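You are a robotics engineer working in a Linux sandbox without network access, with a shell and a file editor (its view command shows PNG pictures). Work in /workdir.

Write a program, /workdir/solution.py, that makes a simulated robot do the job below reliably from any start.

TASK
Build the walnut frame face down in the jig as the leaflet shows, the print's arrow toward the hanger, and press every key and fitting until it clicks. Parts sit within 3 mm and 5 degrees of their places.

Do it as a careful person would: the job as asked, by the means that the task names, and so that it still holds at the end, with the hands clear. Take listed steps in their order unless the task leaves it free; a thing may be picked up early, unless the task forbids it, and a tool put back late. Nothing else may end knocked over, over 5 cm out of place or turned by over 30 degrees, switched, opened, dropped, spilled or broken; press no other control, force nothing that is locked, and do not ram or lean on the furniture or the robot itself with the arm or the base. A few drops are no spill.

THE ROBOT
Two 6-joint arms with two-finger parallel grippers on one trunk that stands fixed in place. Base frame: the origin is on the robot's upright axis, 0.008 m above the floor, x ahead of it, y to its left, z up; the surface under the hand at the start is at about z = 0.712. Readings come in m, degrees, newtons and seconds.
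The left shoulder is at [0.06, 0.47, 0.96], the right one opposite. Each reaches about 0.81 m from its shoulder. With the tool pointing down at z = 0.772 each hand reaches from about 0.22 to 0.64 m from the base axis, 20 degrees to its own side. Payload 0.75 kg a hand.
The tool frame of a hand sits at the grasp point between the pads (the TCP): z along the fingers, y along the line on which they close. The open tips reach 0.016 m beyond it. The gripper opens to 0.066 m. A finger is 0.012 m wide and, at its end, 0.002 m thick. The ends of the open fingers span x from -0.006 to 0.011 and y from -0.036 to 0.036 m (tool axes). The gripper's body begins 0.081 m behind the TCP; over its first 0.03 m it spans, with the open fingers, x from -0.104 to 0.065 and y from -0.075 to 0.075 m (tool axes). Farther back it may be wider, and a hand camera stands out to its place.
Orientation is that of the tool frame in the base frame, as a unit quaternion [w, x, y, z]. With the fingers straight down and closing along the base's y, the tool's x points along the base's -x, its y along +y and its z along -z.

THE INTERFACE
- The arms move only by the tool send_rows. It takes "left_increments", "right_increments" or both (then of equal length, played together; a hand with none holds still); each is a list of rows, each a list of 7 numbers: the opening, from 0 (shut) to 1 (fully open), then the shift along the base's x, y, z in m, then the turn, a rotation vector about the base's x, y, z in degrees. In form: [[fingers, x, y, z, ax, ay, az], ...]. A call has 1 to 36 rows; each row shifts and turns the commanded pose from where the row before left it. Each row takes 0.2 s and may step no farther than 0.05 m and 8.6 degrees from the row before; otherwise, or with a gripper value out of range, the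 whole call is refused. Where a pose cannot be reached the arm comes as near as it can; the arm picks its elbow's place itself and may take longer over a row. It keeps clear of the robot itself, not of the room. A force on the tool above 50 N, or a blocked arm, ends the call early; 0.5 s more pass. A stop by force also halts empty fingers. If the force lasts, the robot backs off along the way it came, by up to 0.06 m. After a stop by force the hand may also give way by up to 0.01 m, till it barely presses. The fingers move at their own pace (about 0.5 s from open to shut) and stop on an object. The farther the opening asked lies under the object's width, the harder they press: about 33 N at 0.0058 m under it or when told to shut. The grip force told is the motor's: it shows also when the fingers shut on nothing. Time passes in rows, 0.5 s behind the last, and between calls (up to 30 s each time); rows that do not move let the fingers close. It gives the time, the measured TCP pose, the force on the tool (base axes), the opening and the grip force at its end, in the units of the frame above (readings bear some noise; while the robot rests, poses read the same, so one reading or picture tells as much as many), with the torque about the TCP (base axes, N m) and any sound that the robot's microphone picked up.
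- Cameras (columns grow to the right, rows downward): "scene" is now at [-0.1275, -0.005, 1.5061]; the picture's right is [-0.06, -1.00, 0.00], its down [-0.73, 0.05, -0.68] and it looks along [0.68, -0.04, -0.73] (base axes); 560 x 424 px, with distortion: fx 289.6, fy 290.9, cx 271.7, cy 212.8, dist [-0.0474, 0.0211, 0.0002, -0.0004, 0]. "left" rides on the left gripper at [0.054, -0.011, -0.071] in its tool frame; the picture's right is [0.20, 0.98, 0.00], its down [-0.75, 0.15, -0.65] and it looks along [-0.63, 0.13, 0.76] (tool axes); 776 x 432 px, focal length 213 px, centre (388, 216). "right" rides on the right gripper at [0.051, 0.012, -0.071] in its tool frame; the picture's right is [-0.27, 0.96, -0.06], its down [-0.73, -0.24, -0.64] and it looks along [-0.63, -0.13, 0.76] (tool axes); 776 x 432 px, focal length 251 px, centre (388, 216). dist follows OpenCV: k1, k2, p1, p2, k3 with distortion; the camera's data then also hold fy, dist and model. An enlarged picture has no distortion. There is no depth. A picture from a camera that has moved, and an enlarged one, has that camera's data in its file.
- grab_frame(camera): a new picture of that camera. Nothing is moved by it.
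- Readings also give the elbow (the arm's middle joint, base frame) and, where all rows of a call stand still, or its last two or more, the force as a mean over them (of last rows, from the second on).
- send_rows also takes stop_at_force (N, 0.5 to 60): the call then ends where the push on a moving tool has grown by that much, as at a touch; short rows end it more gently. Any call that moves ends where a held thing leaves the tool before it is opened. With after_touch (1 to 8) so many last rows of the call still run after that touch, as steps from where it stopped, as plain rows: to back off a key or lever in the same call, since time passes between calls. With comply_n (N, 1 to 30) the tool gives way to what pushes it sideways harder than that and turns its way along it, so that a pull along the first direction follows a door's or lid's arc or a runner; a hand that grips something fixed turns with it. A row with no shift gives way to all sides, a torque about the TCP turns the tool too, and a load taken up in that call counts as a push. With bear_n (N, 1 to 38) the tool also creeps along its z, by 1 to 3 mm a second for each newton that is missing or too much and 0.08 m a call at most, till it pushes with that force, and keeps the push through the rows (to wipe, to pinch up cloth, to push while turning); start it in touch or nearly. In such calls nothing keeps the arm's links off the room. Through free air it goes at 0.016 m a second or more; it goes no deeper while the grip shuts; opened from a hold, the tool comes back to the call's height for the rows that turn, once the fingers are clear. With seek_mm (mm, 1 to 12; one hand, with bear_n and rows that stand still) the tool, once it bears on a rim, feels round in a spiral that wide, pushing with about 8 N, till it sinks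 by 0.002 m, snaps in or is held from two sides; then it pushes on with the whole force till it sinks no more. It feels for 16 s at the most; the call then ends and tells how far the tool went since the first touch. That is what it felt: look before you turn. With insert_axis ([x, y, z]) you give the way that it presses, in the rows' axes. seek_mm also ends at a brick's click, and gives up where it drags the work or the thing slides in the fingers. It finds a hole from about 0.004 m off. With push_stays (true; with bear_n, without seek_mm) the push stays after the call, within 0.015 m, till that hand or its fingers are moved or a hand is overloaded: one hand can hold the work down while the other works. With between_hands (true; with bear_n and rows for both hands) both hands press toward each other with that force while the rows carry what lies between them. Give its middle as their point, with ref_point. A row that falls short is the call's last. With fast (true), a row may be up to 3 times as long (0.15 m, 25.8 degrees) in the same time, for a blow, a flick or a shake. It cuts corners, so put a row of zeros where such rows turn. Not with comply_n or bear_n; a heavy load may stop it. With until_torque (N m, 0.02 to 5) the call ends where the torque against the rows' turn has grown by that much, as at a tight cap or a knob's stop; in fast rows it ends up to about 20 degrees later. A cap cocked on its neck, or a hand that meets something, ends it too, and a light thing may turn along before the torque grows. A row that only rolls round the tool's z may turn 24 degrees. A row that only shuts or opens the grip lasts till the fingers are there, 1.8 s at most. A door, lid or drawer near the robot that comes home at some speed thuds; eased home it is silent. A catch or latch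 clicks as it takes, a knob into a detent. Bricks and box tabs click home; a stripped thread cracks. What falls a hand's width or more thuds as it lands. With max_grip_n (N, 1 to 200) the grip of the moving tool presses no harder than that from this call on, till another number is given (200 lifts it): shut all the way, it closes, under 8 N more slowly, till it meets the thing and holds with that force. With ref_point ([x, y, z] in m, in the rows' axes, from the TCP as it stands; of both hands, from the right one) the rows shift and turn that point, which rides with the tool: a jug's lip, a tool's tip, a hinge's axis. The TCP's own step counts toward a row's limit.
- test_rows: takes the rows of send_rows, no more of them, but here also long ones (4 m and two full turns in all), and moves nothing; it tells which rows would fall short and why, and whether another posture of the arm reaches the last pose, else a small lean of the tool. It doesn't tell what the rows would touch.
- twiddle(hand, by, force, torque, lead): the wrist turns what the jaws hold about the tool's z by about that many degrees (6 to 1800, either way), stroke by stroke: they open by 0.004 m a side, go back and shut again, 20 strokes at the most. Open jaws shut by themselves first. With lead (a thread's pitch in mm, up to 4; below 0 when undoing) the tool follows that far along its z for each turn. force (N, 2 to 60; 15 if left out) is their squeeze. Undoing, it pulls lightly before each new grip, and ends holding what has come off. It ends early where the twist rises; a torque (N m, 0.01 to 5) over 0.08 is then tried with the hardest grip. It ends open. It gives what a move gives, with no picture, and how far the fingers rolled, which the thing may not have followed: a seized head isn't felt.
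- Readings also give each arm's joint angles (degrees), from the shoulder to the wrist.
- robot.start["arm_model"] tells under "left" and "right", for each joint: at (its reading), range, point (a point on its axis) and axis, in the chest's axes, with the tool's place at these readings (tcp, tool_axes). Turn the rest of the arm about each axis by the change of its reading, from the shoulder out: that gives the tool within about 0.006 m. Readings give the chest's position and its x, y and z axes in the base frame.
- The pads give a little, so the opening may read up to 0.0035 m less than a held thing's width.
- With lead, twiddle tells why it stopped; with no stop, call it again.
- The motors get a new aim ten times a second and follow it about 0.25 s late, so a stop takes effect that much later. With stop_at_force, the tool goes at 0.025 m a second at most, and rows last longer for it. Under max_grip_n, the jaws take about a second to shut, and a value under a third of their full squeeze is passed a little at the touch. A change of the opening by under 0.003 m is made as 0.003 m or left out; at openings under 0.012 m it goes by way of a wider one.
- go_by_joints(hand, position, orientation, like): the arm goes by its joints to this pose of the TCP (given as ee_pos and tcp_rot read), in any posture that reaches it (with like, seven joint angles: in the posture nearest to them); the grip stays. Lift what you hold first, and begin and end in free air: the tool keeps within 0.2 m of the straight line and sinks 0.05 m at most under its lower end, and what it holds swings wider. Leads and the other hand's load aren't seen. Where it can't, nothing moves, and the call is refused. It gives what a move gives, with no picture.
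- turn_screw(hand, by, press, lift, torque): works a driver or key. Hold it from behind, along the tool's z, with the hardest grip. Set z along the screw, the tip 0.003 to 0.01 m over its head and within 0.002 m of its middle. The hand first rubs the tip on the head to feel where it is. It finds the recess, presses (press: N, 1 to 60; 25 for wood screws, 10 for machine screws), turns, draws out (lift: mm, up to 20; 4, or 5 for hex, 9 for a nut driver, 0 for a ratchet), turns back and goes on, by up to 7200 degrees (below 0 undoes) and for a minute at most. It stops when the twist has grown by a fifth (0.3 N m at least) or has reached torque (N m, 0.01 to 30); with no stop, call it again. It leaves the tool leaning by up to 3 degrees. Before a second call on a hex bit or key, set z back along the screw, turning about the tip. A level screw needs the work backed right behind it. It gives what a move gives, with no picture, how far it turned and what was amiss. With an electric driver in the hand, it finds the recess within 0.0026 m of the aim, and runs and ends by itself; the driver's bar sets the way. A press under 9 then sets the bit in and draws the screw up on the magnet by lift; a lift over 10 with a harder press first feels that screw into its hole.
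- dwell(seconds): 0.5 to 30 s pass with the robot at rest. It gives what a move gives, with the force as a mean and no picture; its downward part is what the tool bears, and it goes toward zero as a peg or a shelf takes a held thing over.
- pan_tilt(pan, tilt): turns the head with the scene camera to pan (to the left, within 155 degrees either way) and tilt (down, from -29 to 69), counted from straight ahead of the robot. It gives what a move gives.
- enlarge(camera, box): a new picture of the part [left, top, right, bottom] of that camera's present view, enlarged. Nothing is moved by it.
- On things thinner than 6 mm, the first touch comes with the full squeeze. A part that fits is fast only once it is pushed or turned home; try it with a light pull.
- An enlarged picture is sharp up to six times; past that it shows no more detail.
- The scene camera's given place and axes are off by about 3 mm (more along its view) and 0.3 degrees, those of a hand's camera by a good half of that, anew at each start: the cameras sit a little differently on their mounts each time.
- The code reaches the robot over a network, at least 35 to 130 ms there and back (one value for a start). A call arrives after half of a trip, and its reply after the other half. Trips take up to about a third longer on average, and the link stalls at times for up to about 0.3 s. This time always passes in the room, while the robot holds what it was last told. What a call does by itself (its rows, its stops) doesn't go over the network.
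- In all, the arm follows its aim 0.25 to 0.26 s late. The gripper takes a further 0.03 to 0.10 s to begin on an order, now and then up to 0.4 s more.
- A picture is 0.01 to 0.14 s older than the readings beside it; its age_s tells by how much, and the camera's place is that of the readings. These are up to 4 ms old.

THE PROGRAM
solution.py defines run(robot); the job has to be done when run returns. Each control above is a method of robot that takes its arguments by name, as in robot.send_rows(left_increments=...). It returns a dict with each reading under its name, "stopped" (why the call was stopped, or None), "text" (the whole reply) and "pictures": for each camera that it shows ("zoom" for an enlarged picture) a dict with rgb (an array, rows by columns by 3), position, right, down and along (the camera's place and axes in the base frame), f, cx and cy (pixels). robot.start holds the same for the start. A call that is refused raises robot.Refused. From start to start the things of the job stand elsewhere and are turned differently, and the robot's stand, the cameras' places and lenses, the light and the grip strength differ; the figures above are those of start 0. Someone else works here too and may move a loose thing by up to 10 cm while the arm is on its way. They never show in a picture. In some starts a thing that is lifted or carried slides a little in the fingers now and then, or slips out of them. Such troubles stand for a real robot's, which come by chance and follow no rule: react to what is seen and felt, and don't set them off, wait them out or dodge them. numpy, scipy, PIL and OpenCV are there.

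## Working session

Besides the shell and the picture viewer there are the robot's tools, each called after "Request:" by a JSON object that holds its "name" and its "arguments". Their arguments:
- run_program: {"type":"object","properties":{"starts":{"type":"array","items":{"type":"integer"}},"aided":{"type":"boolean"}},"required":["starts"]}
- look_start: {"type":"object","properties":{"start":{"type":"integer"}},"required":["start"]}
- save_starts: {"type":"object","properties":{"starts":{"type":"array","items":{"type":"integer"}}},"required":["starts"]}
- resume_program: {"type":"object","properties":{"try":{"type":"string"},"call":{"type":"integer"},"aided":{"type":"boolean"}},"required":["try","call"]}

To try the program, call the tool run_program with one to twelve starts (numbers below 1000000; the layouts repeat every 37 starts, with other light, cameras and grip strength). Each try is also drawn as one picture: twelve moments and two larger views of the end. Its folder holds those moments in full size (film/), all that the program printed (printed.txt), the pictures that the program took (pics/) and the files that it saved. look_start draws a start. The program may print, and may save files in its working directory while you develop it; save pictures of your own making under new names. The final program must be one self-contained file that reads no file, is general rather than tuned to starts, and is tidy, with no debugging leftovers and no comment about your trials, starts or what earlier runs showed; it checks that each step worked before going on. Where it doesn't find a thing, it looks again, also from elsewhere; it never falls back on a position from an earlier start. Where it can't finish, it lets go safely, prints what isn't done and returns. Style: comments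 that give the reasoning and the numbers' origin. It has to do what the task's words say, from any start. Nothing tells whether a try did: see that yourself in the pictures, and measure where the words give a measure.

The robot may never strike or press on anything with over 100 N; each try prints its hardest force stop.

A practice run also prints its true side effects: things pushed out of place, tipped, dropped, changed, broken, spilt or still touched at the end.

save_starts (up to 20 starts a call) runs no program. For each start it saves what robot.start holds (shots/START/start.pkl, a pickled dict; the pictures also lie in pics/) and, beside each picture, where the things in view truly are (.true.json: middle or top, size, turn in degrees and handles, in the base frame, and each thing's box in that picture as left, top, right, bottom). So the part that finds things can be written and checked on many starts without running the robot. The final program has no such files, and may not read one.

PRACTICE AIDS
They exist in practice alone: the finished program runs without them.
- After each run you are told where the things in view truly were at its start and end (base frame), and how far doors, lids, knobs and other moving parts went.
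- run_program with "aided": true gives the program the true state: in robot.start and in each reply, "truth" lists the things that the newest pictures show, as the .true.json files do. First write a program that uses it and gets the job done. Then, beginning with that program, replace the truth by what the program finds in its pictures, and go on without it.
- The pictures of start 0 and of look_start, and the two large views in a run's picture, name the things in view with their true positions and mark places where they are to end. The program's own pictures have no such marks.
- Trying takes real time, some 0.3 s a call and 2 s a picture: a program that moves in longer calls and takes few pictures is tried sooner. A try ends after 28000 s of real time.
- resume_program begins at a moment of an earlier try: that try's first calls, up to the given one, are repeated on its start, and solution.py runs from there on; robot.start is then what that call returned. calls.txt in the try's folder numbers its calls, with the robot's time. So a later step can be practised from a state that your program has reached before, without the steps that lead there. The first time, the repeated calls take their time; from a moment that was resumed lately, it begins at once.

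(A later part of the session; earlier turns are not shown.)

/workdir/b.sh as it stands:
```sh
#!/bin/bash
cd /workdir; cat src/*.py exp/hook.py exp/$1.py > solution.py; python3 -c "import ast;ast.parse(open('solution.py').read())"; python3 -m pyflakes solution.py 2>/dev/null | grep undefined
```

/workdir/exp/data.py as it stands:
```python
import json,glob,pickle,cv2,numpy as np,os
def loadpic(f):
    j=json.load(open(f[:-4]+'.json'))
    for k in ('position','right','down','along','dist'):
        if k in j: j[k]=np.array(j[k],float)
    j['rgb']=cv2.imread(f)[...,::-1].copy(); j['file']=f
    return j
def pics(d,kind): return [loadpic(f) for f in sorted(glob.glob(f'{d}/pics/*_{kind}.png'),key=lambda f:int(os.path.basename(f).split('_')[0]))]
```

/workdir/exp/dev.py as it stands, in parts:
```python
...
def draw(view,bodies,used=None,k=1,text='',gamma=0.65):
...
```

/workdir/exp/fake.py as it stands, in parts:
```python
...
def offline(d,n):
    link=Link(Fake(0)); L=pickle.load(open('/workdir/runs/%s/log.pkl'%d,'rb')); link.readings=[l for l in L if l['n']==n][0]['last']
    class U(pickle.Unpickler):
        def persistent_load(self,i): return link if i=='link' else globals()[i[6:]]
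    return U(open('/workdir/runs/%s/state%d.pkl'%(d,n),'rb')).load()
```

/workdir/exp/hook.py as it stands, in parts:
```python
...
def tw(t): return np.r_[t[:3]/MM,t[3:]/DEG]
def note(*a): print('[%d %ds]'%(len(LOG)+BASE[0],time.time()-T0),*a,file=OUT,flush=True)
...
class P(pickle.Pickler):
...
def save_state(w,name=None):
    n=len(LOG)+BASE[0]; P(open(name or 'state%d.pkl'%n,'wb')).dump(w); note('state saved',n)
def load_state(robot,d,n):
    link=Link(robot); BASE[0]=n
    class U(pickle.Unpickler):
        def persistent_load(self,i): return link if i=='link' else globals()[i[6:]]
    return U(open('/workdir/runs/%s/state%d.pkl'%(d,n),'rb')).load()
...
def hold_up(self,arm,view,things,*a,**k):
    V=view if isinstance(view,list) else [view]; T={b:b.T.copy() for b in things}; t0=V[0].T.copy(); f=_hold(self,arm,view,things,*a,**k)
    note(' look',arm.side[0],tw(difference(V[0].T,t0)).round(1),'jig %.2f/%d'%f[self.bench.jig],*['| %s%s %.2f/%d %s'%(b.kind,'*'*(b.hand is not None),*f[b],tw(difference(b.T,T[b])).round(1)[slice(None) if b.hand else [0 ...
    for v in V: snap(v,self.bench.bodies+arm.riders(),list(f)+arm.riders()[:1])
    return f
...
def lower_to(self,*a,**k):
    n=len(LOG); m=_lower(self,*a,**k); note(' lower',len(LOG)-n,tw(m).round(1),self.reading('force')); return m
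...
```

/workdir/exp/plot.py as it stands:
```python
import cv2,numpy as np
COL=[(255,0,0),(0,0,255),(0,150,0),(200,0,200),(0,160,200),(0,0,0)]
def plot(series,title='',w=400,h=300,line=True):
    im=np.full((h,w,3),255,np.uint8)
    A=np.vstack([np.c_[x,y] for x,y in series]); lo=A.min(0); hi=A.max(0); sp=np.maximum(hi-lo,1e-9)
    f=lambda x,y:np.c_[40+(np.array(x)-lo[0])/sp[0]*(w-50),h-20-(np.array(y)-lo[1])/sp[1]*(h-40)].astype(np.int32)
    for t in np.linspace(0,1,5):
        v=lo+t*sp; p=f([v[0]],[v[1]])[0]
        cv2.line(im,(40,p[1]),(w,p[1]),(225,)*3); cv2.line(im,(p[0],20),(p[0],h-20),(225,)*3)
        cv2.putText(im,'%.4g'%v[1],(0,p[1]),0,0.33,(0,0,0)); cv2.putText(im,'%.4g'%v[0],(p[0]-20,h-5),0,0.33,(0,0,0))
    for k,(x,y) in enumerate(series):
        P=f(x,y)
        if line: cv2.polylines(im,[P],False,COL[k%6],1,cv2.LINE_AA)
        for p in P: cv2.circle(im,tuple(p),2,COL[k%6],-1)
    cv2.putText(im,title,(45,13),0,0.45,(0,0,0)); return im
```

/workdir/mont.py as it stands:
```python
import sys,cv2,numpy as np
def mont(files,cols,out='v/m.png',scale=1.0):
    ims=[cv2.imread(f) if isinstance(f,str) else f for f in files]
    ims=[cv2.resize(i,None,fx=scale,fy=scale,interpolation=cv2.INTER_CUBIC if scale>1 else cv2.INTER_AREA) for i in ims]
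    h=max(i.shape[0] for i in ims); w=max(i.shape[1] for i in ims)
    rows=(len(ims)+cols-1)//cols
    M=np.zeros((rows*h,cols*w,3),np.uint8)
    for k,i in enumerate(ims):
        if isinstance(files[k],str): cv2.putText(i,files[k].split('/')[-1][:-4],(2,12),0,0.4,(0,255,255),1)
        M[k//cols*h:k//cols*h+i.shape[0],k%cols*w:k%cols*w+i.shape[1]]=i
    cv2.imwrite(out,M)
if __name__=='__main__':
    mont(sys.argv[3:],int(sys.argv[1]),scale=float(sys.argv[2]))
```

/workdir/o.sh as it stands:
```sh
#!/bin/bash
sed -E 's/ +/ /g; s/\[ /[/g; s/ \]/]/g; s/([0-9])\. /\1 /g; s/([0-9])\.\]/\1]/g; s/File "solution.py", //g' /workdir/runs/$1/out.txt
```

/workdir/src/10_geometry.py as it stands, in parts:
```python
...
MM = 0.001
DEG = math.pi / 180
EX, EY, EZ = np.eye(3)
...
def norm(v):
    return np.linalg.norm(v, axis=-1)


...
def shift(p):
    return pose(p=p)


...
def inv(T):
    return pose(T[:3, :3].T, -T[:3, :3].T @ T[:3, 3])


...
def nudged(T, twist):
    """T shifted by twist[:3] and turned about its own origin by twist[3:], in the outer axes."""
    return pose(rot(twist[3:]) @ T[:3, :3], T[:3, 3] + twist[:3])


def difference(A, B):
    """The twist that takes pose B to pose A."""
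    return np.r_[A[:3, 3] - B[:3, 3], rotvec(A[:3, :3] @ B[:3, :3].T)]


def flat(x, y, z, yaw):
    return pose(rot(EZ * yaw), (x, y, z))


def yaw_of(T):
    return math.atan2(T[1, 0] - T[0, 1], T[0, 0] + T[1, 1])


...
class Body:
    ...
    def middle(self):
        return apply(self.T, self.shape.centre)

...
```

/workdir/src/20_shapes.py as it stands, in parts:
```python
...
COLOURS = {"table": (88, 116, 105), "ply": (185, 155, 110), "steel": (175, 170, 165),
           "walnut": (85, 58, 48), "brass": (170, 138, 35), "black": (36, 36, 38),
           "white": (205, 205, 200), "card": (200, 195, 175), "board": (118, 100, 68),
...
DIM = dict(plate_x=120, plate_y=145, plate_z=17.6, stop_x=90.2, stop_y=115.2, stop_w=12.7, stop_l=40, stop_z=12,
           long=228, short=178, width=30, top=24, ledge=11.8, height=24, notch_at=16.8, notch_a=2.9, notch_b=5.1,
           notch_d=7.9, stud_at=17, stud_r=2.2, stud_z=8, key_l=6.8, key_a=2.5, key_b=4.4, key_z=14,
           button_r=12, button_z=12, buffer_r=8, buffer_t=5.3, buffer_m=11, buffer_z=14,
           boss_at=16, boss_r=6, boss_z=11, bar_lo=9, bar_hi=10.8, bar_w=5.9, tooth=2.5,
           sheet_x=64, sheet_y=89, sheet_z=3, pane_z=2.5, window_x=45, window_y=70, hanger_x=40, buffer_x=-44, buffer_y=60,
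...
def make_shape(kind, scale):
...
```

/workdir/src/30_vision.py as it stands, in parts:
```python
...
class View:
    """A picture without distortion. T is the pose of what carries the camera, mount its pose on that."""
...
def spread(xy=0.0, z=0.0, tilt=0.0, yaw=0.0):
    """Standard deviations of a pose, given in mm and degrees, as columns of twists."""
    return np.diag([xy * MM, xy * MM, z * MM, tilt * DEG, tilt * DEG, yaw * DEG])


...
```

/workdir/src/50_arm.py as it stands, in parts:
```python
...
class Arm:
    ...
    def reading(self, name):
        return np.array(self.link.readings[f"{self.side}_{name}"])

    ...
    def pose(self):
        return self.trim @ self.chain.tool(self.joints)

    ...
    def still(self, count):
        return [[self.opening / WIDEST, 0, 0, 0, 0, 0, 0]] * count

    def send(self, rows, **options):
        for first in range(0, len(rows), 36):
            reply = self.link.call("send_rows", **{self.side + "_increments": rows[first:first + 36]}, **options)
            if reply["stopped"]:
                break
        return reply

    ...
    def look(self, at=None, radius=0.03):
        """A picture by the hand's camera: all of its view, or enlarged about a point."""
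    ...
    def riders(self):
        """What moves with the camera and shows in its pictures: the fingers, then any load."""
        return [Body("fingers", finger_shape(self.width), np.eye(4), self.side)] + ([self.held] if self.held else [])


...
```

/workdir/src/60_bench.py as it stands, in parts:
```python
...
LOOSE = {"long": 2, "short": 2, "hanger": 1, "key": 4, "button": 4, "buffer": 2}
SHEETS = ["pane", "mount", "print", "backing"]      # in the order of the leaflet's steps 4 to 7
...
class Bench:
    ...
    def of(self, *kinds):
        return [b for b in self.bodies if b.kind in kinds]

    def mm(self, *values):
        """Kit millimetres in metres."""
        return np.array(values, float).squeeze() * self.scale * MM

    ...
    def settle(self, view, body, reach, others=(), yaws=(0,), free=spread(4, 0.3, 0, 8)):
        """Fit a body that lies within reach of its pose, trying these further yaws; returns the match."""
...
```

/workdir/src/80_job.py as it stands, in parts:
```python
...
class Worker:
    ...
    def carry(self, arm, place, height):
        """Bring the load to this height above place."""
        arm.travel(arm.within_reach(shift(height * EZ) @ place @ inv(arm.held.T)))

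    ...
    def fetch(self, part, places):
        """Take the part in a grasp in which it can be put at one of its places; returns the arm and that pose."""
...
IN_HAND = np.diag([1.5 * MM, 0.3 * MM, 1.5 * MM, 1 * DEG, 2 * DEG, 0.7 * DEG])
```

```bash
cd /workdir && ./o.sh 014_start3; ls runs/014_start3 runs/014_start3/pics; cat exp/dev.py exp/fake.py; cat rep
```

```text
[78 94s] take short left (0, -27, 0, 6.5) [420 206 736]
[81 99s] look l [0.7 0.2 -0.3 0 -0 0] jig 0.91/221 | short 0.98/186 [0.7 0.2 0]
[83 101s] lower 1 [0.8 -1 1.2 -0.2 -0.2 -0.1] [-2.8 2.1 2.4]
[84 102s] width 29.4 of 30.0 33.3
[88 117s] take short right (180, -19, 0, 6.5) [448 -28 753]
[91 125s] look r [-0.1 -0.5 0.1 0.1 -0.1 -0] jig 0.94/219 | short 0.40/159 [-0 -0.2 -0]
[91 125s] NOT THERE 0.1
[93 129s] line 1502, in fetch line 1436, in find_again line 1441, in search line 1398, in overview KeyError: 'scene'
runs/014_start3:
calls.txt
film
film.png
fol.pkl
log.pkl
out.txt
pics
printed.txt
s0081_001.jpg
s0091_002.jpg
solution.py
start.pkl

runs/014_start3/pics:
098_left.json
098_left.png
102_left.json
102_left.png
114_right.json
114_right.png
115_right.json
115_right.png
import sys,glob,os,time,pickle,json
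sys.path.insert(0,'/workdir/exp'); sys.path.insert(0,'/workdir')
for _f in sorted(glob.glob('/workdir/src/*.py')): exec(compile(open(_f).read(),_f,'exec'))
from data import loadpic,pics
from mont import mont
from plot import plot
np.set_printoptions(precision=2,suppress=True,linewidth=200)
def draw(view,bodies,used=None,k=1,text='',gamma=0.65):
    im=(255*(view.rgb[...,::-1]/255.)**gamma).astype(np.uint8).copy()
    if k!=1: im=cv2.resize(im,None,fx=k,fy=k,interpolation=cv2.INTER_CUBIC)
    for b in used or bodies:
        e=Edges(view,b,bodies)
        if not len(e): continue
        e.measure(3)
        for p,s in zip(e.uv,e.support()):
            cv2.circle(im,tuple(np.round(((p+.5)*k-.5)*16).astype(int)),10,(0,255,0) if s>0.3 else (0,0,255),-1,cv2.LINE_AA,4)
    cv2.putText(im,text,(3,14),0,0.5,(0,255,255)); return im
def tw(t): return np.r_[t[:3]/MM,t[3:]/DEG]
def logpics(d):
    L=pickle.load(open(d+'/log.pkl','rb'))
    F=sorted([f for f in glob.glob(d+'/pics/*.png') if not os.path.basename(f).startswith('000')],key=lambda f:int(os.path.basename(f).split('_')[0]))
    G=[l for l in L if l['name'] in('grab_frame','enlarge')]
    for l,f in zip(G,F): l['file']=f; l['cam']=l['kw']['camera']
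    return G
from scipy.spatial import cKDTree
def refine(items,names,maker,reach=4,prior=2.0):
    """items: (views, body, bodies, basis, arg) with the body's own pose free by basis. One Gauss-Newton step on DIM."""
    H=np.eye(len(names))/prior**2; g=np.zeros(len(names)); cache={}
    for views,body,bodies,basis,arg in items:
        if arg not in cache:
            P=maker(arg); dP=[]
            key=lambda S:np.c_[S.points,np.abs(S.directions)*1e-3]
            for n in names:
                DIM[n]+=0.005; Q=maker(arg); DIM[n]-=0.005
                d,i=cKDTree(key(Q)).query(key(P)); D=(Q.points[i]-P.points)/0.005; D[d>5e-5]=0; dP.append(D)
            cache[arg]=P,np.array(dP)
        body.shape,dP=cache[arg]; A=[];B=[];O=[];M=[]
        for v in views:
            e=Edges(v,body,bodies)
            if not len(e): continue
            e.measure(reach); T=v.outer(body)@body.T
            A.append(np.einsum('nj,knj->nk',e.gradient()@T[:3,:3],dP[:,e.index])); B.append(e.jacobian(v.outer(body),body.T)@basis); O.append(e.offset); M.append(e.merit)
        if not A: continue
        A,B,O,M=map(np.concatenate,(A,B,O,M)); w=M*np.exp(-.5*(O/(reach*0.5))**2); t=w.sum(1); r=(w*O).sum(1)/(t+1e-9); w=t/(t+.25)/(3+len(t)/50)/0.5**2
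        Bi=np.linalg.inv((B.T*w)@B+np.eye(B.shape[1])); AB=(A.T*w)@B
        H+=(A.T*w)@A-AB@Bi@AB.T; g+=(A.T*w)@r-AB@Bi@((B.T*w)@r)
    C=np.linalg.inv(H); d=C@g
    for n,x in zip(names,d): DIM[n]+=x
    cache={}
    for views,body,bodies,basis,arg in items:
        if arg not in cache: cache[arg]=maker(arg)
        body.shape=cache[arg]
    return ' '.join('%s=%.2f(%.2f)'%(n,DIM[n],s) for n,s in zip(names,np.sqrt(np.diag(C))))
KIND={'long moulding':'long','short moulding':'short','dovetail key':'key','retaining button':'button','wall buffer':'buffer','sawtooth hanger':'hanger'}
def truth_bodies(T,s=None):
    s=s or [t for t in T if t['name']=='long moulding'][0]['size'][0]/0.228; S={}; out=[]
    for t in T:
        k=KIND.get(t['name'])
        if not k: continue
        if k not in S: S[k]=make_shape(k,s)
        P=flat(*t['centre'],t['yaw']*DEG)@shift(-S[k].centre); b=Body(k,S[k],P); b.truth=t; out.append(b)
    return out,s
def crop(view,bodies,b,size=180,pad=1.25,at=None,rad=None,text='',raw=False):
    X=b.middle if at is None else at; c=view.project(X) if b.hand is None else view.pixels(apply(view.outer(b),X)); Z=apply(view.outer(b),X)[2]
    r=(rad or b.shape.radius)*pad*view.f/Z; k=size/2/r
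    M=np.array([[k,0,size/2-.5-k*c[0]],[0,k,size/2-.5-k*c[1]]])
    im=cv2.warpAffine((255*(view.rgb[...,::-1]/255.)**0.65).astype(np.uint8),M,(size,size),flags=cv2.INTER_CUBIC)
    if not raw:
      for bb in ([b] if at is None else bodies):
        e=Edges(view,bb,bodies)
        if len(e):
            e.measure(3)
            for p,s in zip(e.uv@M[:,:2].T+M[:,2],e.support()): cv2.circle(im,tuple(np.round(p*16).astype(int)),12,(0,255,0) if s>0.3 else (0,0,255),-1,cv2.LINE_AA,4)
    cv2.putText(im,text,(2,11),0,0.38,(0,255,255)); return im
from dev import *
class Fake:
    Refused=KeyError
    def __init__(s,k): s.start=pickle.load(open('/workdir/shots/%d/start.pkl'%k,'rb'))
def fake_worker(k,B):
    w=Worker(Fake(k)); w.bench=B
    for a in w.arms: a.bench=B
    return w
if __name__=='__main__':
    v,B=pickle.load(open('/tmp/f14.pkl','rb'))[0]; w=fake_worker(0,B)
    t=time.time(); print(w.left.room(w.left.joints),time.time()-t)
    for a,p in ((w.left,(0.45,0.3,0.8)),(w.right,(0.45,0.0,0.8)),(w.right,(.25,-.58,1.02))):
        t=time.time(); P=a.route(a.within_reach(pose(tool_axes(-30*a.sign,10),p))); print(len(P),time.time()-t,len(a.rows(P,.04)))
def offline(d,n):
    link=Link(Fake(0)); L=pickle.load(open('/workdir/runs/%s/log.pkl'%d,'rb')); link.readings=[l for l in L if l['n']==n][0]['last']
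    class U(pickle.Unpickler):
        def persistent_load(self,i): return link if i=='link' else globals()[i[6:]]
    return U(open('/workdir/runs/%s/state%d.pkl'%(d,n),'rb')).load()
#!/usr/bin/env python3
"""stdin: '@@@ file' / old / '===' / new ...  'A...B' in old (own line '...') spans from A to B. old '$' appends."""
import sys,re,glob
for block in re.split(r'^@@@ ',sys.stdin.read(),flags=re.M)[1:]:
    name,rest=block.split('\n',1); f=name if '/' in name else glob.glob('/workdir/src/%s*'%name)[0]
    old,new=re.split(r'^===\n',rest,maxsplit=1,flags=re.M); s=open(f).read()
    if old=='$\n': open(f,'w').write(s.rstrip('\n')+'\n'+new); continue
    if new: old,new=old[:-1],new[:-1]
    parts=old.split('\n...\n')
    if s.count(parts[0])!=1: print('FAILED',s.count(parts[0]),name,repr(parts[0][:70])); open('/tmp/failed_%s.txt'%abs(hash(old)),'w').write(block); continue
    i=s.index(parts[0]); j=i+len(parts[0])
    if len(parts)>1:
        if parts[1].strip()=='$': j=len(s); new+='\n'
        elif parts[1] not in s[j:]: print('FAILED end',name,repr(parts[1][:70])); open('/tmp/failed_%s.txt'%abs(hash(old)),'w').write(block); continue
        else: j=s.index(parts[1],j)+len(parts[1])
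    open(f,'w').write(s[:i]+new+s[j:])
```

View /workdir/runs/014_start3/s0091_002.jpg

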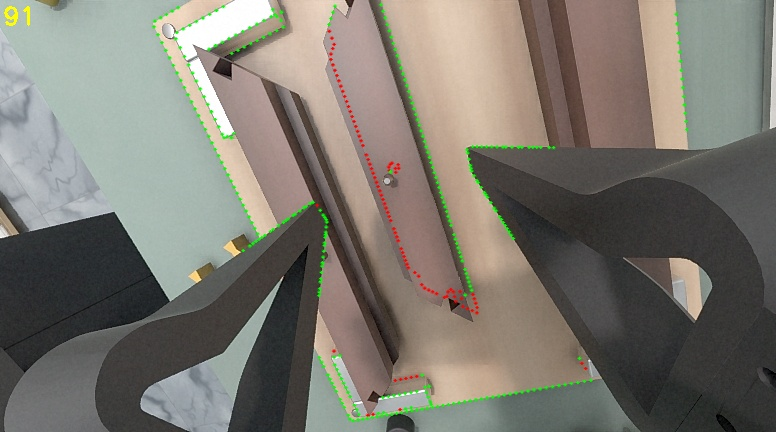

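```bash
cd /workdir && cat > exp/f18.py <<'EOF'
from fake import *
w=offline('013_start3',78); B=w.bench
L=pickle.load(open('/workdir/runs/014_start3/log.pkl','rb')); w.link.readings=[l for l in L if l['n']==91][0]['last']
a=w.right; a.trim=np.eye(4)
v=View(loadpic('/workdir/runs/014_start3/pics/114_right.png'),a.pose,a.mount,'right')
p=min(B.of('short'),key=lambda b:norm(b.middle[:2]-(.42,.206)))
print(B.table,B.jig.T[:3,3],B.scale,yaw_of(B.jig.T)/DEG)
out=[]
for yaw in (85,):
  for free in (spread(4,0,0,8),spread(8,8,15,8)):
    p.T=flat(.448,-.028,B.jig.T[2,3],yaw*DEG)@shift(-p.shape.centre*(1,1,0))
    print(B.settle(v,p,15*MM,a.riders(),(0,),free),p.middle,tw(difference(p.T,flat(0,0,0,yaw*DEG))))
    out.append(draw(v,B.bodies+a.riders(),[p],2)[0:700,500:1100])
cv2.imwrite('/workdir/v/m.png',np.hstack(out))
EOF
python3 exp/f18.py; cat runs/014_start3/printed.txt | tail -30
```

```text
0.7198737498960789 [ 0.47 -0.06  0.74] 0.9985275583111236 -5.606270155822849
0.38888888888888895 [ 0.45 -0.03  0.75] [467.34 -26.46 737.45   0.     0.    -0.57]
0.6424581005586593 [ 0.45 -0.03  0.76] [460.84 -27.66 737.5    1.89  15.35  -0.56]
KeyError: 'scene'
```

View /workdir/v/m.png

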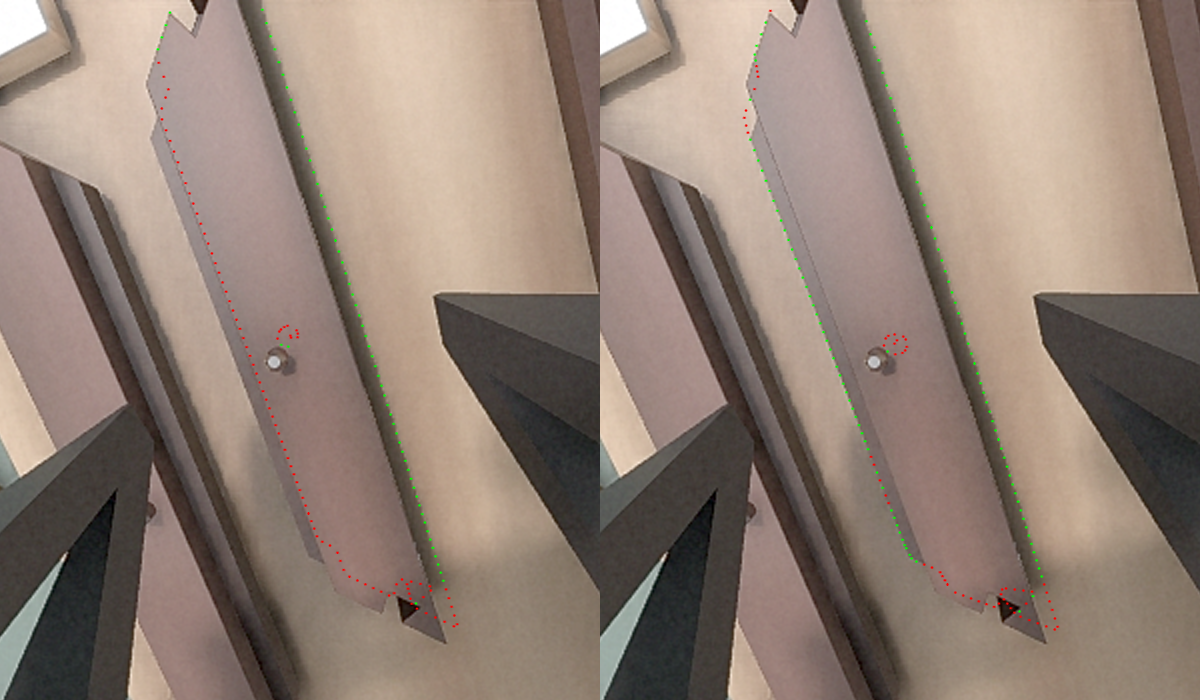

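```bash
cd /workdir && sed -i 's/"walnut": (85, 58, 48)/"walnut": (160, 118, 108)/' src/20_shapes.py && python3 exp/f18.py && cat exp/f14.py exp/f17.py
```

```text
0.7198737498960789 [ 0.47 -0.06  0.74] 0.9985275583111236 -5.606270155822849
0.9214659685863874 [ 0.45 -0.03  0.75] [462.6  -30.24 737.45   0.     0.    -0.49]
0.911504424778761 [ 0.45 -0.03  0.75] [462.61 -29.95 737.59  -0.61   0.46  -0.46]
from dev import *
R=[]
for k in range(12):
    d='runs/004_start%d'%k; v=stitched(pics(d,'zoom')); B=Bench(); t=time.time(); print(k,end=' ')
    try: B.survey(v)
    except Trouble as e: print(e); continue
    print([len(B.of(k)) for k in LOOSE],[(b.shape.low[:2],b.shape.high[:2]) for b in B.of('dispenser')],'%.1fs'%(time.time()-t)); R.append((v,B))
pickle.dump(R,open('/tmp/f14.pkl','wb'))
from fake import *
R=pickle.load(open('/tmp/f14.pkl','rb'))
for k in map(int,sys.argv[1:]):
    v,B=R[k]; B.bodies=[b for b in B.bodies if b.kind!='clutter']; B.find_dispenser(v,B.table_look(v)); w=fake_worker(k,B); done=[]; t=time.time(); out=[]
    def do(kind,P):
        parts=[b for b in B.of(kind) if b not in done]
        if not parts: return
        p=min(parts,key=lambda b:norm(b.middle-P[:3,3]))
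        for i in range(3):
            try: c,a,b,place=next_leg(w.arms,p,[P]+([P@shift(B.mm(0,30,0))@turn(-EX*a*DEG)@shift(B.mm(0,-30,0)) for a in(8,16)] if kind=='long' else []))
            except Trouble as e: out.append(str(e)); break
            out.append('%s:%s%s%.0f'%(kind[:3],a.arm.side[0],a.grasp.label,c)); p.T=b.place
            if place: break
        p.T=P; done.append(p)
    S=B.sides()
    for i in (0,2,3,1): do('short' if i%2 else 'long',S[i])
    for i in range(4):
        h=DIM['short' if i%2 else 'long']/2; c=DIM['notch_at']/2**.5; do('key',S[i]@flat(*B.mm(h-c,c,21),45*DEG))
    for i in range(4): do('button',S[i]@shift(B.mm(0,17,24)))
    for y in(38,-38): do('buffer',B.jig.T@shift(B.mm(-30,y,24)))
    do('hanger',B.jig.T@flat(*B.mm(30,0,24),-90*DEG))
    print(k,'%.0fs'%(time.time()-t),len(out),' '.join(out).replace(', ',','))
```

```bash
cd /workdir && ./rep <<'EOF'
@@@ 80
        self.arms = self.left, self.right = [Arm(self.link, self.bench, side) for side in ("left", "right")]
===
        self.arms = self.left, self.right = [Arm(self.link, self.bench, side) for side in ("left", "right")]
        self.lens = robot.start["pictures"]["scene"]
        self.frame = {}         # the mouldings in the jig, by the number of their side
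@@@ 80
        lens = self.link.robot.start["pictures"]["scene"]
===
        lens = self.lens
@@@ 70
        self.share = share
===
@@@ 70
        self.offsets = offsets
===
@@@ exp/hook.py
    return U(open('/workdir/runs/%s/state%d.pkl'%(d,n),'rb')).load()
===
    w=U(open('/workdir/runs/%s/state%d.pkl'%(d,n),'rb')).load()
    if not hasattr(w,'lens'): w.lens=pickle.load(open('/workdir/shots/%s/start.pkl'%d.split('start')[1],'rb'))['pictures']['scene']
    for b in w.bench.of('jig','rack',*LOOSE,*SHEETS)+[a.held for a in w.arms if a.held]: b.shape=make_shape(b.kind,w.bench.scale)
    return w
EOF
./b.sh e9; (python3 exp/f14.py > /tmp/f14.txt 2>&1 &)
```

```text
(no output)
```

Request:
{"name": "resume_program", "arguments": {"try": "013_start3", "call": 78}}

```text
start 3: the program ran to its end; ended at 270 s after 50 calls; force stops 0; side effects: none; picture: runs/015_start3/film.png
truly, at the start (base frame, m): long moulding middle [0.52, 0.273, 0.733], turned -176.0 degrees; short moulding middle [0.519, 0.132, 0.733], turned -166.0 degrees; long moulding middle [0.438, 0.362, 0.733], turned -2.0 degrees; short moulding middle [0.426, 0.205, 0.733], turned 167.0 degrees; acrylic pane middle [0.444, -0.356, 0.789], turned -95.0 degrees; window mount middle [0.484, -0.359, 0.789], turned -95.0 degrees; red pickup print middle [0.524, -0.363, 0.789], turned -95.0 degrees; studded backing board middle [0.561, -0.367, 0.789], turned -95.0 degrees; dovetail key middle [0.331, -0.032, 0.724], turned -120.0 degrees; retaining button middle [0.366, -0.227, 0.723], turned -159.0 degrees; dovetail key middle [0.327, -0.352, 0.724], turned -51.0 degrees; retaining button middle [0.332, 0.306, 0.723], turned 120.0 degrees; dovetail key middle [0.284,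 -0.234, 0.724], turned 28.0 degrees; retaining button middle [0.247, -0.428, 0.723], turned 59.0 degrees; dovetail key middle [0.293, -0.04, 0.724], turned -124.0 degrees; sawtooth hanger middle [0.322, 0.152, 0.722], turned -8.0 degrees
truly, at the end (base frame, m): long moulding middle [0.401, -0.051, 0.751], turned -95.0 degrees; short moulding middle [0.484, 0.041, 0.751], turned 175.0 degrees; long moulding middle [0.548, -0.064, 0.751], turned 85.0 degrees; short moulding middle [0.465, -0.156, 0.751], turned -5.0 degrees; acrylic pane middle [0.444, -0.356, 0.789], turned -95.0 degrees; window mount middle [0.484, -0.359, 0.789], turned -95.0 degrees; red pickup print middle [0.524, -0.363, 0.789], turned -95.0 degrees; studded backing board middle [0.561, -0.367, 0.789], turned -95.0 degrees; dovetail key middle [0.331, -0.032, 0.724], turned -120.0 degrees; retaining button middle [0.366, -0.227, 0.723], turned -159.0 degrees; dovetail key middle [0.327, -0.352, 0.724], turned -51.0 degrees; retaining button middle [0.332, 0.306, 0.723], turned 120.0 degrees; retaining button middle [0.247, -0.428, 0.723], turned 59.0 degrees; dovetail key middle [0.293, -0.04, 0.724], turned -124.0 degrees; sawtooth hanger middle [0.322, 0.152, 0.722], turned -8.0 degrees; wall buffer middle [0.261, -0.379, 0.724], turned -166.0 degrees
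```

```bash
cd /workdir && ./o.sh 015_start3; cat /tmp/f14.txt | cut -c1-30; ls runs/015_start3/*.jpg
```

```text
[78 0s] take short left (0, -27, 0, 6.5) [420 206 736]
[81 6s] look l [0.6 0.3 -0.4 0 -0.1 -0.1] jig 0.93/221 | short 0.99/182 [0.7 0.4 -0.1]
[84 8s] lower 2 [0.5 -0.7 0.5 -0.1 -0.2 -0] [-2.6 1.8 2.3]
[85 9s] width 29.4 of 30.0 32.8
[89 23s] take short right (180, -19, 0, 6.5) [450 -29 753]
[92 30s] look r [-0.1 -0.6 -0.2 0.2 -0.1 -0] jig 0.95/224 | short 0.93/180 [0 -0.3 -0]
[96 32s] lower 3 [0.6 -0.4 0.5 -0.2 0.2 -0.1] [-2.1 -2.5 0.3]
[97 33s] width 29.4 of 30.0 32.9
[100 43s] look r [-0 0.2 -0.1 0 -0.1 -0] jig 0.95/129 | short* 0.94/124 [0.2 -0.1 -0.7 0.1 0.2 0.2] | long 0.91/340 [0 0.6 0] | long 0.92/37 [-0.1 0 -0]
[101 45s] lower 1 [-1.9 -0.5 0.7 -0.1 0.2 0.4] [-3.2 -4.2 1]
[104 48s] look r [-0.2 0 -0.2 0.1 0.1 -0] jig 0.95/59 | short* 0.84/111 [-0.2 -0.1 0.1 0.2 0 0.1] | long 0.93/218 [0.8 0 0.1] | long 0.87/82 [-0.9 -0.5 -0.2]
[104 48s] ends [0.53 0.41] [-0.88 -0.29 -0.54 -0.27 0.07 0.05] [-3.8 -3.3 5]
[105 49s] final [-0.39 0.1 -0.54 -0.07 0.06 0.2] [-2.2 -2.9 4]
[106 50s] held at [0.34 -0.09 0 0 0 -0.2]
[108 51s] look r [0.2 -0.2 0.3 -0.2 0 0.1] jig 0.98/224 | long 0.93/390 [-0 0.5 0.1] | long 0.91/123 [0 -0.3 -0] | short 0.73/132 [-0.2 0 0.2]
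[108 52s] FRAME [0.13 0.99 0.46] [-0.25 -1.13 -0.34] [0.18 -0.04 -0]
[108 52s] state saved 108
[108 52s] take short left (0, -19, 0, 6.5) [512 132 736]
[111 59s] look l [-0.2 0.3 0.2 -0 -0.1 0.1] jig 0.94/358 | short 0.96/194 [-0.1 0.3 0.1]
[115 61s] lower 3 [-0.8 0.3 -2 -0.4 -0.2 -0.3] [-3.8 3.9 1.3]
[116 62s] width 29.4 of 30.0 33.2
[118 65s] look l [-0 -0.1 0.2 -0 -0.1 -0] jig 0.97/127 | short* 0.97/146 [0.2 0.1 -0.5 -0.4 0.1 -0] | long 0.83/349 [-0.1 -0.3 -0] | long 0.98/43 [0.1 -0 -0] | short 0.98/219 [0 -0.8 -0.1]
[119 67s] lower 1 [0.6 0.1 1.1 -0.2 -0.1 0.3] [-6 8.3 0.9]
[121 68s] look l [-0.1 -0.1 -0.2 -0.1 0.1 0.1] jig 0.97/101 | short* 0.80/140 [0 -0.1 -0.2 0.1 -0.1 -0.1] | long 0.86/311 [0.3 -0.5 0] | long 0.94/54 [-1 0.1 0.3] | short 0.95/185 [0.4 -0.6 0]
[121 69s] ends [10.27 9.68] [0.71 -0.49 -9.9 -0.32 -0.16 0.09] [-4.6 5.8 3.4]
[124 72s] look l [0 0.2 -0.3 0.1 0.1 0.1] jig 0.94/65 | short* 0.80/148 [0.4 -0.1 -0.2 -0.1 -0.4 0.2] | long 0.86/288 [0.6 -0.5 -0.3] | long 0.93/70 [0.1 0.1 0] | short 0.96/157 [-0.1 -0.2 0.1]
[124 72s] ends [1.65 -0] [0.01 -0.49 -0.83 -0.03 -0.53 0.26] [1.6 -2.7 5.9]
[125 73s] final [-0.53 0.12 -0.57 -0.13 0.05 0.24] [1.6 -1 8]
[126 74s] held at [0.59 -0.13 0 0 0 -0.24]
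[128 76s] look l [-0.2 -0.3 0.4 -0.1 -0 -0.3] jig 0.98/201 | long 0.89/382 [-0.3 -0.2 -0.2] | long 0.95/110 [0.3 0.2 0.1] | short 0.97/219 [-0 0.4 0] | short 0.72/184 [-0.3 -0.2 0.2]
[128 76s] FRAME [0.6 -0.55 -0.09] [-0.78 -0.69 0.11] [0.43 -1.37 0.07] [0.25 -0.31 -0.03]
[128 76s] state saved 128
0 [2, 2, 1, 4, 3, 2] [(array([
1 [2, 2, 1, 3, 4, 2] [(array([
2 [2, 2, 1, 4, 4, 2] [(array([
3 [2, 2, 1, 4, 3, 2] [(array([
4 [2, 2, 1, 4, 4, 2] [(array([
5 [2, 2, 1, 4, 3, 2] [(array([
6 [2, 2, 1, 4, 4, 2] [(array([
7 [2, 2, 1, 4, 4, 2] [(array([
8 [2, 2, 1, 4, 4, 1] [(array([
9 [2, 2, 1, 4, 4, 2] [(array([
10 [2, 2, 1, 4, 4, 2] [(array(
11 [2, 2, 1, 4, 4, 2] [(array(
runs/015_start3/s0081_001.jpg
runs/015_start3/s0092_002.jpg
runs/015_start3/s0100_003.jpg
runs/015_start3/s0104_004.jpg
runs/015_start3/s0108_005.jpg
runs/015_start3/s0111_006.jpg
runs/015_start3/s0118_007.jpg
runs/015_start3/s0121_008.jpg
runs/015_start3/s0124_009.jpg
runs/015_start3/s0128_010.jpg
```

View /workdir/runs/015_start3/s0128_010.jpg

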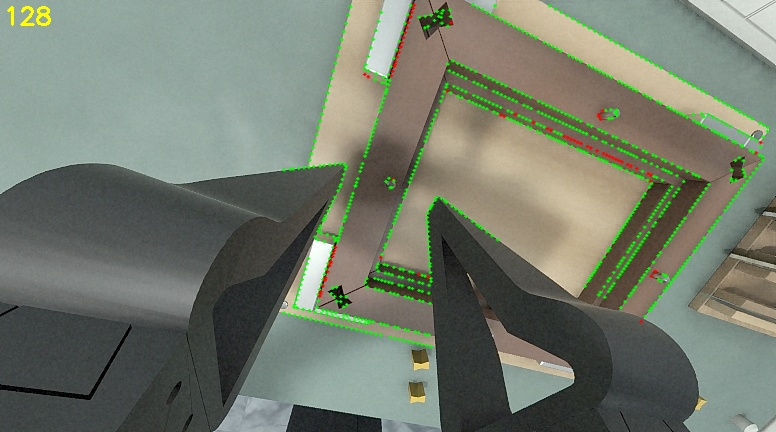

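```bash
cd /workdir && cat > exp/e10.py <<'EOF'
def socket(w,i):
    B=w.bench; c=DIM['notch_at']/2**.5; P=[]
    for k,s in ((i,1),((i+1)%4,-1)):
        m=w.frame[k]; P.append(m.T@flat(*B.mm(s*(DIM[m.kind]/2-c),c,DIM['height']),s*45*DEG))
    note('halves',tw(difference(inv(P[0])@P[1],np.eye(4))))
    return nudged(P[0],difference(P[1],P[0])/2)
def go(robot):
    w=load_state(robot,'015_start3',128); B=w.bench
    i=1; S=socket(w,i); part=min(B.of('key'),key=lambda b:norm(b.middle-S[:3,3]))
    arm,place=w.fetch(part,[S@shift(-3*MM*EZ)]); rel=inv(S)@place@shift(3*MM*EZ)
    w.carry(arm,S@rel,0.012)
    ms={w.frame[k]:spread(0.7,0,0,0.3) for k in (i,(i+1)%4)}
    w.hold_up(arm,[arm.look(),arm.look(S[:3,3]+0.008*EZ,0.025)],{part:IN_HAND,**ms}); S=socket(w,i)
    point=part.T[:3,3]
    arm.lower_to(shift(3*MM*EZ)@S@rel@inv(part.T),point,0.7*MM)
    w.hold_up(arm,[arm.look(),arm.look(S[:3,3]+0.005*EZ,0.025)],{part:IN_HAND,**ms}); S=socket(w,i)
    note('key in socket frame',tw(difference(inv(S@rel)@arm.pose@part.T,np.eye(4))))
    save_state(w)
EOF
./b.sh e10
```

```text
(no output)
```

Request:
{"name": "resume_program", "arguments": {"try": "015_start3", "call": 128}}

```text
start 3: the program ran to its end; ended at 286 s after 13 calls; force stops 0; side effects: mitre key0 is still touched; picture: runs/016_start3/film.png
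truly, at the start (base frame, m): long moulding middle [0.52, 0.273, 0.733], turned -176.0 degrees; short moulding middle [0.519, 0.132, 0.733], turned -166.0 degrees; long moulding middle [0.438, 0.362, 0.733], turned -2.0 degrees; short moulding middle [0.426, 0.205, 0.733], turned 167.0 degrees; acrylic pane middle [0.444, -0.356, 0.789], turned -95.0 degrees; window mount middle [0.484, -0.359, 0.789], turned -95.0 degrees; red pickup print middle [0.524, -0.363, 0.789], turned -95.0 degrees; studded backing board middle [0.561, -0.367, 0.789], turned -95.0 degrees; dovetail key middle [0.331, -0.032, 0.724], turned -120.0 degrees; retaining button middle [0.366, -0.227, 0.723], turned -159.0 degrees; dovetail key middle [0.327, -0.352, 0.724], turned -51.0 degrees; retaining button middle [0.332, 0.306, 0.723], turned 120.0 degrees; dovetail key middle [0.284, -0.234, 0.724], turned 28.0 degrees; retaining button middle [0.247, -0.428, 0.723], turned 59.0 degrees; dovetail key middle [0.293, -0.04, 0.724], turned -124.0 degrees; sawtooth hanger middle [0.322, 0.152, 0.722], turned -8.0 degrees
truly, at the end (base frame, m): long moulding middle [0.401, -0.051, 0.751], turned -95.0 degrees; short moulding middle [0.484, 0.041, 0.751], turned 175.0 degrees; long moulding middle [0.548, -0.064, 0.751], turned 85.0 degrees; short moulding middle [0.465, -0.156, 0.751], turned -5.0 degrees; acrylic pane middle [0.444, -0.356, 0.789], turned -95.0 degrees; window mount middle [0.484, -0.359, 0.789], turned -95.0 degrees; red pickup print middle [0.524, -0.363, 0.789], turned -95.0 degrees; studded backing board middle [0.561, -0.367, 0.789], turned -95.0 degrees; dovetail key middle [0.407, 0.053, 0.769], turned 174.0 degrees; retaining button middle [0.366, -0.227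, 0.723], turned -159.0 degrees; dovetail key middle [0.327, -0.352, 0.724], turned -51.0 degrees; retaining button middle [0.332, 0.306, 0.723], turned 120.0 degrees; retaining button middle [0.247, -0.428, 0.723], turned 59.0 degrees; sawtooth hanger middle [0.322, 0.152, 0.722], turned -8.0 degrees; wall buffer middle [0.261, -0.379, 0.724], turned -166.0 degrees; wall buffer middle [0.298, -0.457, 0.724], turned -49.0 degrees
```

```bash
cd /workdir && ./o.sh 016_start3; python3 mont.py 2 0.8 $(ls runs/016_start3/s*.jpg | sed -n '1p;3p;4p;5p')
```

```text
[128 70s] halves [1.18 -0.49 -0 0 0 0.14]
[128 70s] take key left (0, 10, 0, 8.5) [324 -31 727]
[130 73s] look l [-0.5 0.1 0.4 0 0 -0.1] jig 0.72/18 | key 1.00/102 [-0.4 -0.1 -0.1]
[132 75s] lower 1 [-0 -1.3 1.9 -0.2 -0.1 -0.2] [-4.2 6.9 1.8]
[133 76s] width 7.6 of 8.8 33.3
[136 81s] look l [-0.3 -0.1 -0.4 0 -0.1 -0.2] jig 0.82/137 | key* 1.00/61 [-0.9 0.1 -0.2 0.1 -0.2 0] | short 0.86/189 [-0.5 -0.2 0] | long 0.83/141 [0 -0.3 0]
[136 81s] halves [0.9 -0.18 -0 0 0 0.14]
[139 83s] lower 3 [0.1 -1.3 0 -0.2 -0.4 0.2] [-5.2 5.7 0.4]
[141 84s] look l [-0 -0.4 -0.1 0 -0 0.1] jig 0.86/138 | key* 0.99/73 [-0 0 0.2 0 0 0.1] | short 0.88/190 [-0.1 -0.1 -0] | long 0.80/79 [-0 -0 0]
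[141 84s] halves [0.85 -0.16 -0 0 0 0.19]
[141 84s] key in socket frame [-0.54 -0.82 2.68 -0.37 -0.08 -0.18]
[141 84s] state saved 141
```

View /workdir/v/m.png

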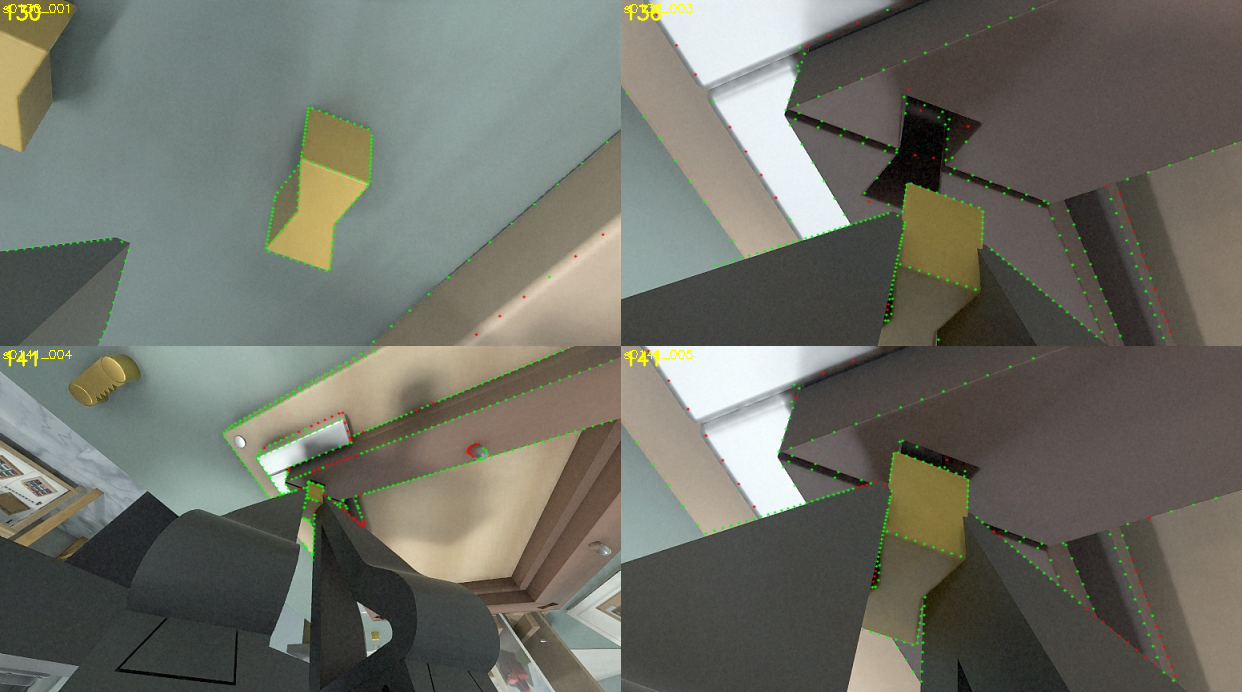

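```bash
cd /workdir && cat > exp/e11.py <<'EOF'
def socket(w,i):
    B=w.bench; c=DIM['notch_at']/2**.5; P=[]
    for k,s in ((i,1),((i+1)%4,-1)):
        m=w.frame[k]; P.append(m.T@flat(*B.mm(s*(DIM[m.kind]/2-c),c,DIM['height']),s*45*DEG))
    note('halves',tw(difference(inv(P[0])@P[1],np.eye(4))))
    return nudged(P[0],difference(P[1],P[0])/2)
def go(robot):
    w=load_state(robot,'016_start3',141); B=w.bench
    i=1; S=socket(w,i); arm=w.left; part=arm.held
    ms={w.frame[k]:spread(0.7,0,0,0.3) for k in (i,(i+1)%4)}
    def see():
        w.hold_up(arm,[arm.look(S[:3,3]+0.005*EZ,0.025)],{part:IN_HAND if part.hand else spread(1,2,2,2),**ms}); S2=socket(w,i)
        note('key in socket frame',tw(difference(inv(S2)@(arm.pose if part.hand else np.eye(4))@part.T,np.eye(4))))
    r=arm.send(arm.still(5),bear_n=8,seek_mm=3,insert_axis=[0,0,-1]); note(r['text'],[k for k in r if not k.startswith(('left','right'))]); see()
    r=arm.send(arm.still(10),bear_n=25,insert_axis=[0,0,-1]); note([l for l in r['text'].splitlines() if not l.startswith(('left','right','chest','head'))],arm.reading('force')); see()
EOF
./b.sh e11
```

```text
(no output)
```

Request:
{"name": "resume_program", "arguments": {"try": "016_start3", "call": 141}}

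```text
start 3: the program ran to its end; ended at 307 s after 4 calls; force stops 0; side effects: mitre key0 is still touched; mitre right is still touched; picture: runs/017_start3/film.png
truly, at the start (base frame, m): long moulding middle [0.52, 0.273, 0.733], turned -176.0 degrees; short moulding middle [0.519, 0.132, 0.733], turned -166.0 degrees; long moulding middle [0.438, 0.362, 0.733], turned -2.0 degrees; short moulding middle [0.426, 0.205, 0.733], turned 167.0 degrees; acrylic pane middle [0.444, -0.356, 0.789], turned -95.0 degrees; window mount middle [0.484, -0.359, 0.789], turned -95.0 degrees; red pickup print middle [0.524, -0.363, 0.789], turned -95.0 degrees; studded backing board middle [0.561, -0.367, 0.789], turned -95.0 degrees; dovetail key middle [0.331, -0.032, 0.724], turned -120.0 degrees; retaining button middle [0.366, -0.227, 0.723], turned -159.0 degrees; dovetail key middle [0.327, -0.352, 0.724], turned -51.0 degrees; retaining button middle [0.332, 0.306, 0.723], turned 120.0 degrees; dovetail key middle [0.284, -0.234, 0.724], turned 28.0 degrees; retaining button middle [0.247, -0.428, 0.723], turned 59.0 degrees; dovetail key middle [0.293, -0.04, 0.724], turned -124.0 degrees; sawtooth hanger middle [0.322, 0.152, 0.722], turned -8.0 degrees
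truly, at the end (base frame, m): long moulding middle [0.402, -0.051, 0.751], turned -95.0 degrees; short moulding middle [0.485, 0.041, 0.751], turned 175.0 degrees; long moulding middle [0.549, -0.065, 0.751], turned 85.0 degrees; short moulding middle [0.466, -0.156, 0.751], turned -5.0 degrees; acrylic pane middle [0.444, -0.356, 0.789], turned -95.0 degrees; window mount middle [0.484, -0.359, 0.789], turned -95.0 degrees; red pickup print middle [0.524, -0.363, 0.789], turned -95.0 degrees; studded backing board middle [0.561, -0.367, 0.789], turned -95.0 degrees; dovetail key middle [0.408, 0.051, 0.761], turned 174.0 degrees; retaining button middle [0.366, -0.227, 0.723], turned -159.0 degrees; dovetail key middle [0.327, -0.352, 0.724], turned -51.0 degrees; retaining button middle [0.332, 0.306, 0.723], turned 120.0 degrees; retaining button middle [0.247, -0.428, 0.723], turned 59.0 degrees; dovetail key middle [0.293, -0.04, 0.724], turned -124.0 degrees; sawtooth hanger middle [0.322, 0.152, 0.722], turned -8.0 degrees; wall buffer middle [0.261, -0.379, 0.724], turned -166.0 degrees
```

```bash
cd /workdir && ./o.sh 017_start3; python3 mont.py 2 0.8 $(ls runs/017_start3/s*.jpg)
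```

```text
[141 11s] halves [0.85 -0.16 -0 0 0 0.19]
[142 34s] time_s: 304.4
left_ee_pos: [0.4068, 0.0503, 0.7764]
left_tcp_rot: [0.037, 0.938, 0.335, -0.076]
left_force: [-4.3, -0.6, 7.7]
left_mean force: [-2.11, -1.25, 9.57]
left_ft_torque: [-0.16, -0.12, 0.09]
left_grip_width: 0.0076
left_finger_force: 33.0
left_joint angles: [46.9, 51.1, 0.0, 64.4, 10.7, 64.4, -98.4]
left_elbow: [0.2449, 0.2721, 1.1016]
right_ee_pos: [0.2602, -0.5762, 1.0177]
right_tcp_rot: [0.004, 0.249, 0.968, 0.018]
right_force: [0.2, -0.6, 1.4]
right_mean force: [-0.16, 0.06, 2.15]
right_ft_torque: [0.09, 0.13, 0.01]
right_grip_width: 0.0403
right_finger_force: 0.1
right_joint angles: [-29.8, -24.5, 0.0, 122.3, 2.1, 82.5, -1.3]
right_elbow: [-0.0011, -0.4349, 1.2581]
left joints allow a turn about the tool's z of: [70.0, -270.0]
the left tool went since the first touch: [0.0002, 0.0018, 0.0]
chest position: [-0.0002, -0.0003, 0.9601]
chest axes: [[1.0, 0.0, 0.0001], [0.0, 1.0, 0.0001], [-0.0001, -0.0001, 1.0]]
head pan, tilt: [0.0, 52.0] ['stopped', 'text', 'time_s', 'the left tool went since the first touch', 'chest position', 'chest axes', 'head pan, tilt', 'pictures']
[143 35s] look l [0.5 -0.2 0.6 0 0 -0] jig 0.91/11 | key* 0.96/27 [0 0.1 -0 0.1 0.4 0.1] | short 0.93/28 [0.6 0.3 -0] | long 0.50/30 [-0.3 0.2 0]
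[143 35s] halves [1.57 -0.67 -0 0 0 0.26]
[143 35s] key in socket frame [-1.21 0.65 -5.17 0.94 -0.25 -1.06]
[144 38s] ['time_s: 307.1'] [-17.3 12.3 27.3]
[145 39s] look l [-0.8 0.8 0.3 -0 -0 0] jig 0.50/14 | key* 0.90/29 [-0.1 0 0.2 0.2 0.3 -0.1] | short 0.68/28 [-0.3 -0.3 0.1] | long 0.48/29 [0.1 -0 -0]
[145 39s] halves [1 -0.69 -0 0 0 0.14]
[145 39s] key in socket frame [-0.64 1.23 -5.67 1.04 0.06 0.08]
```

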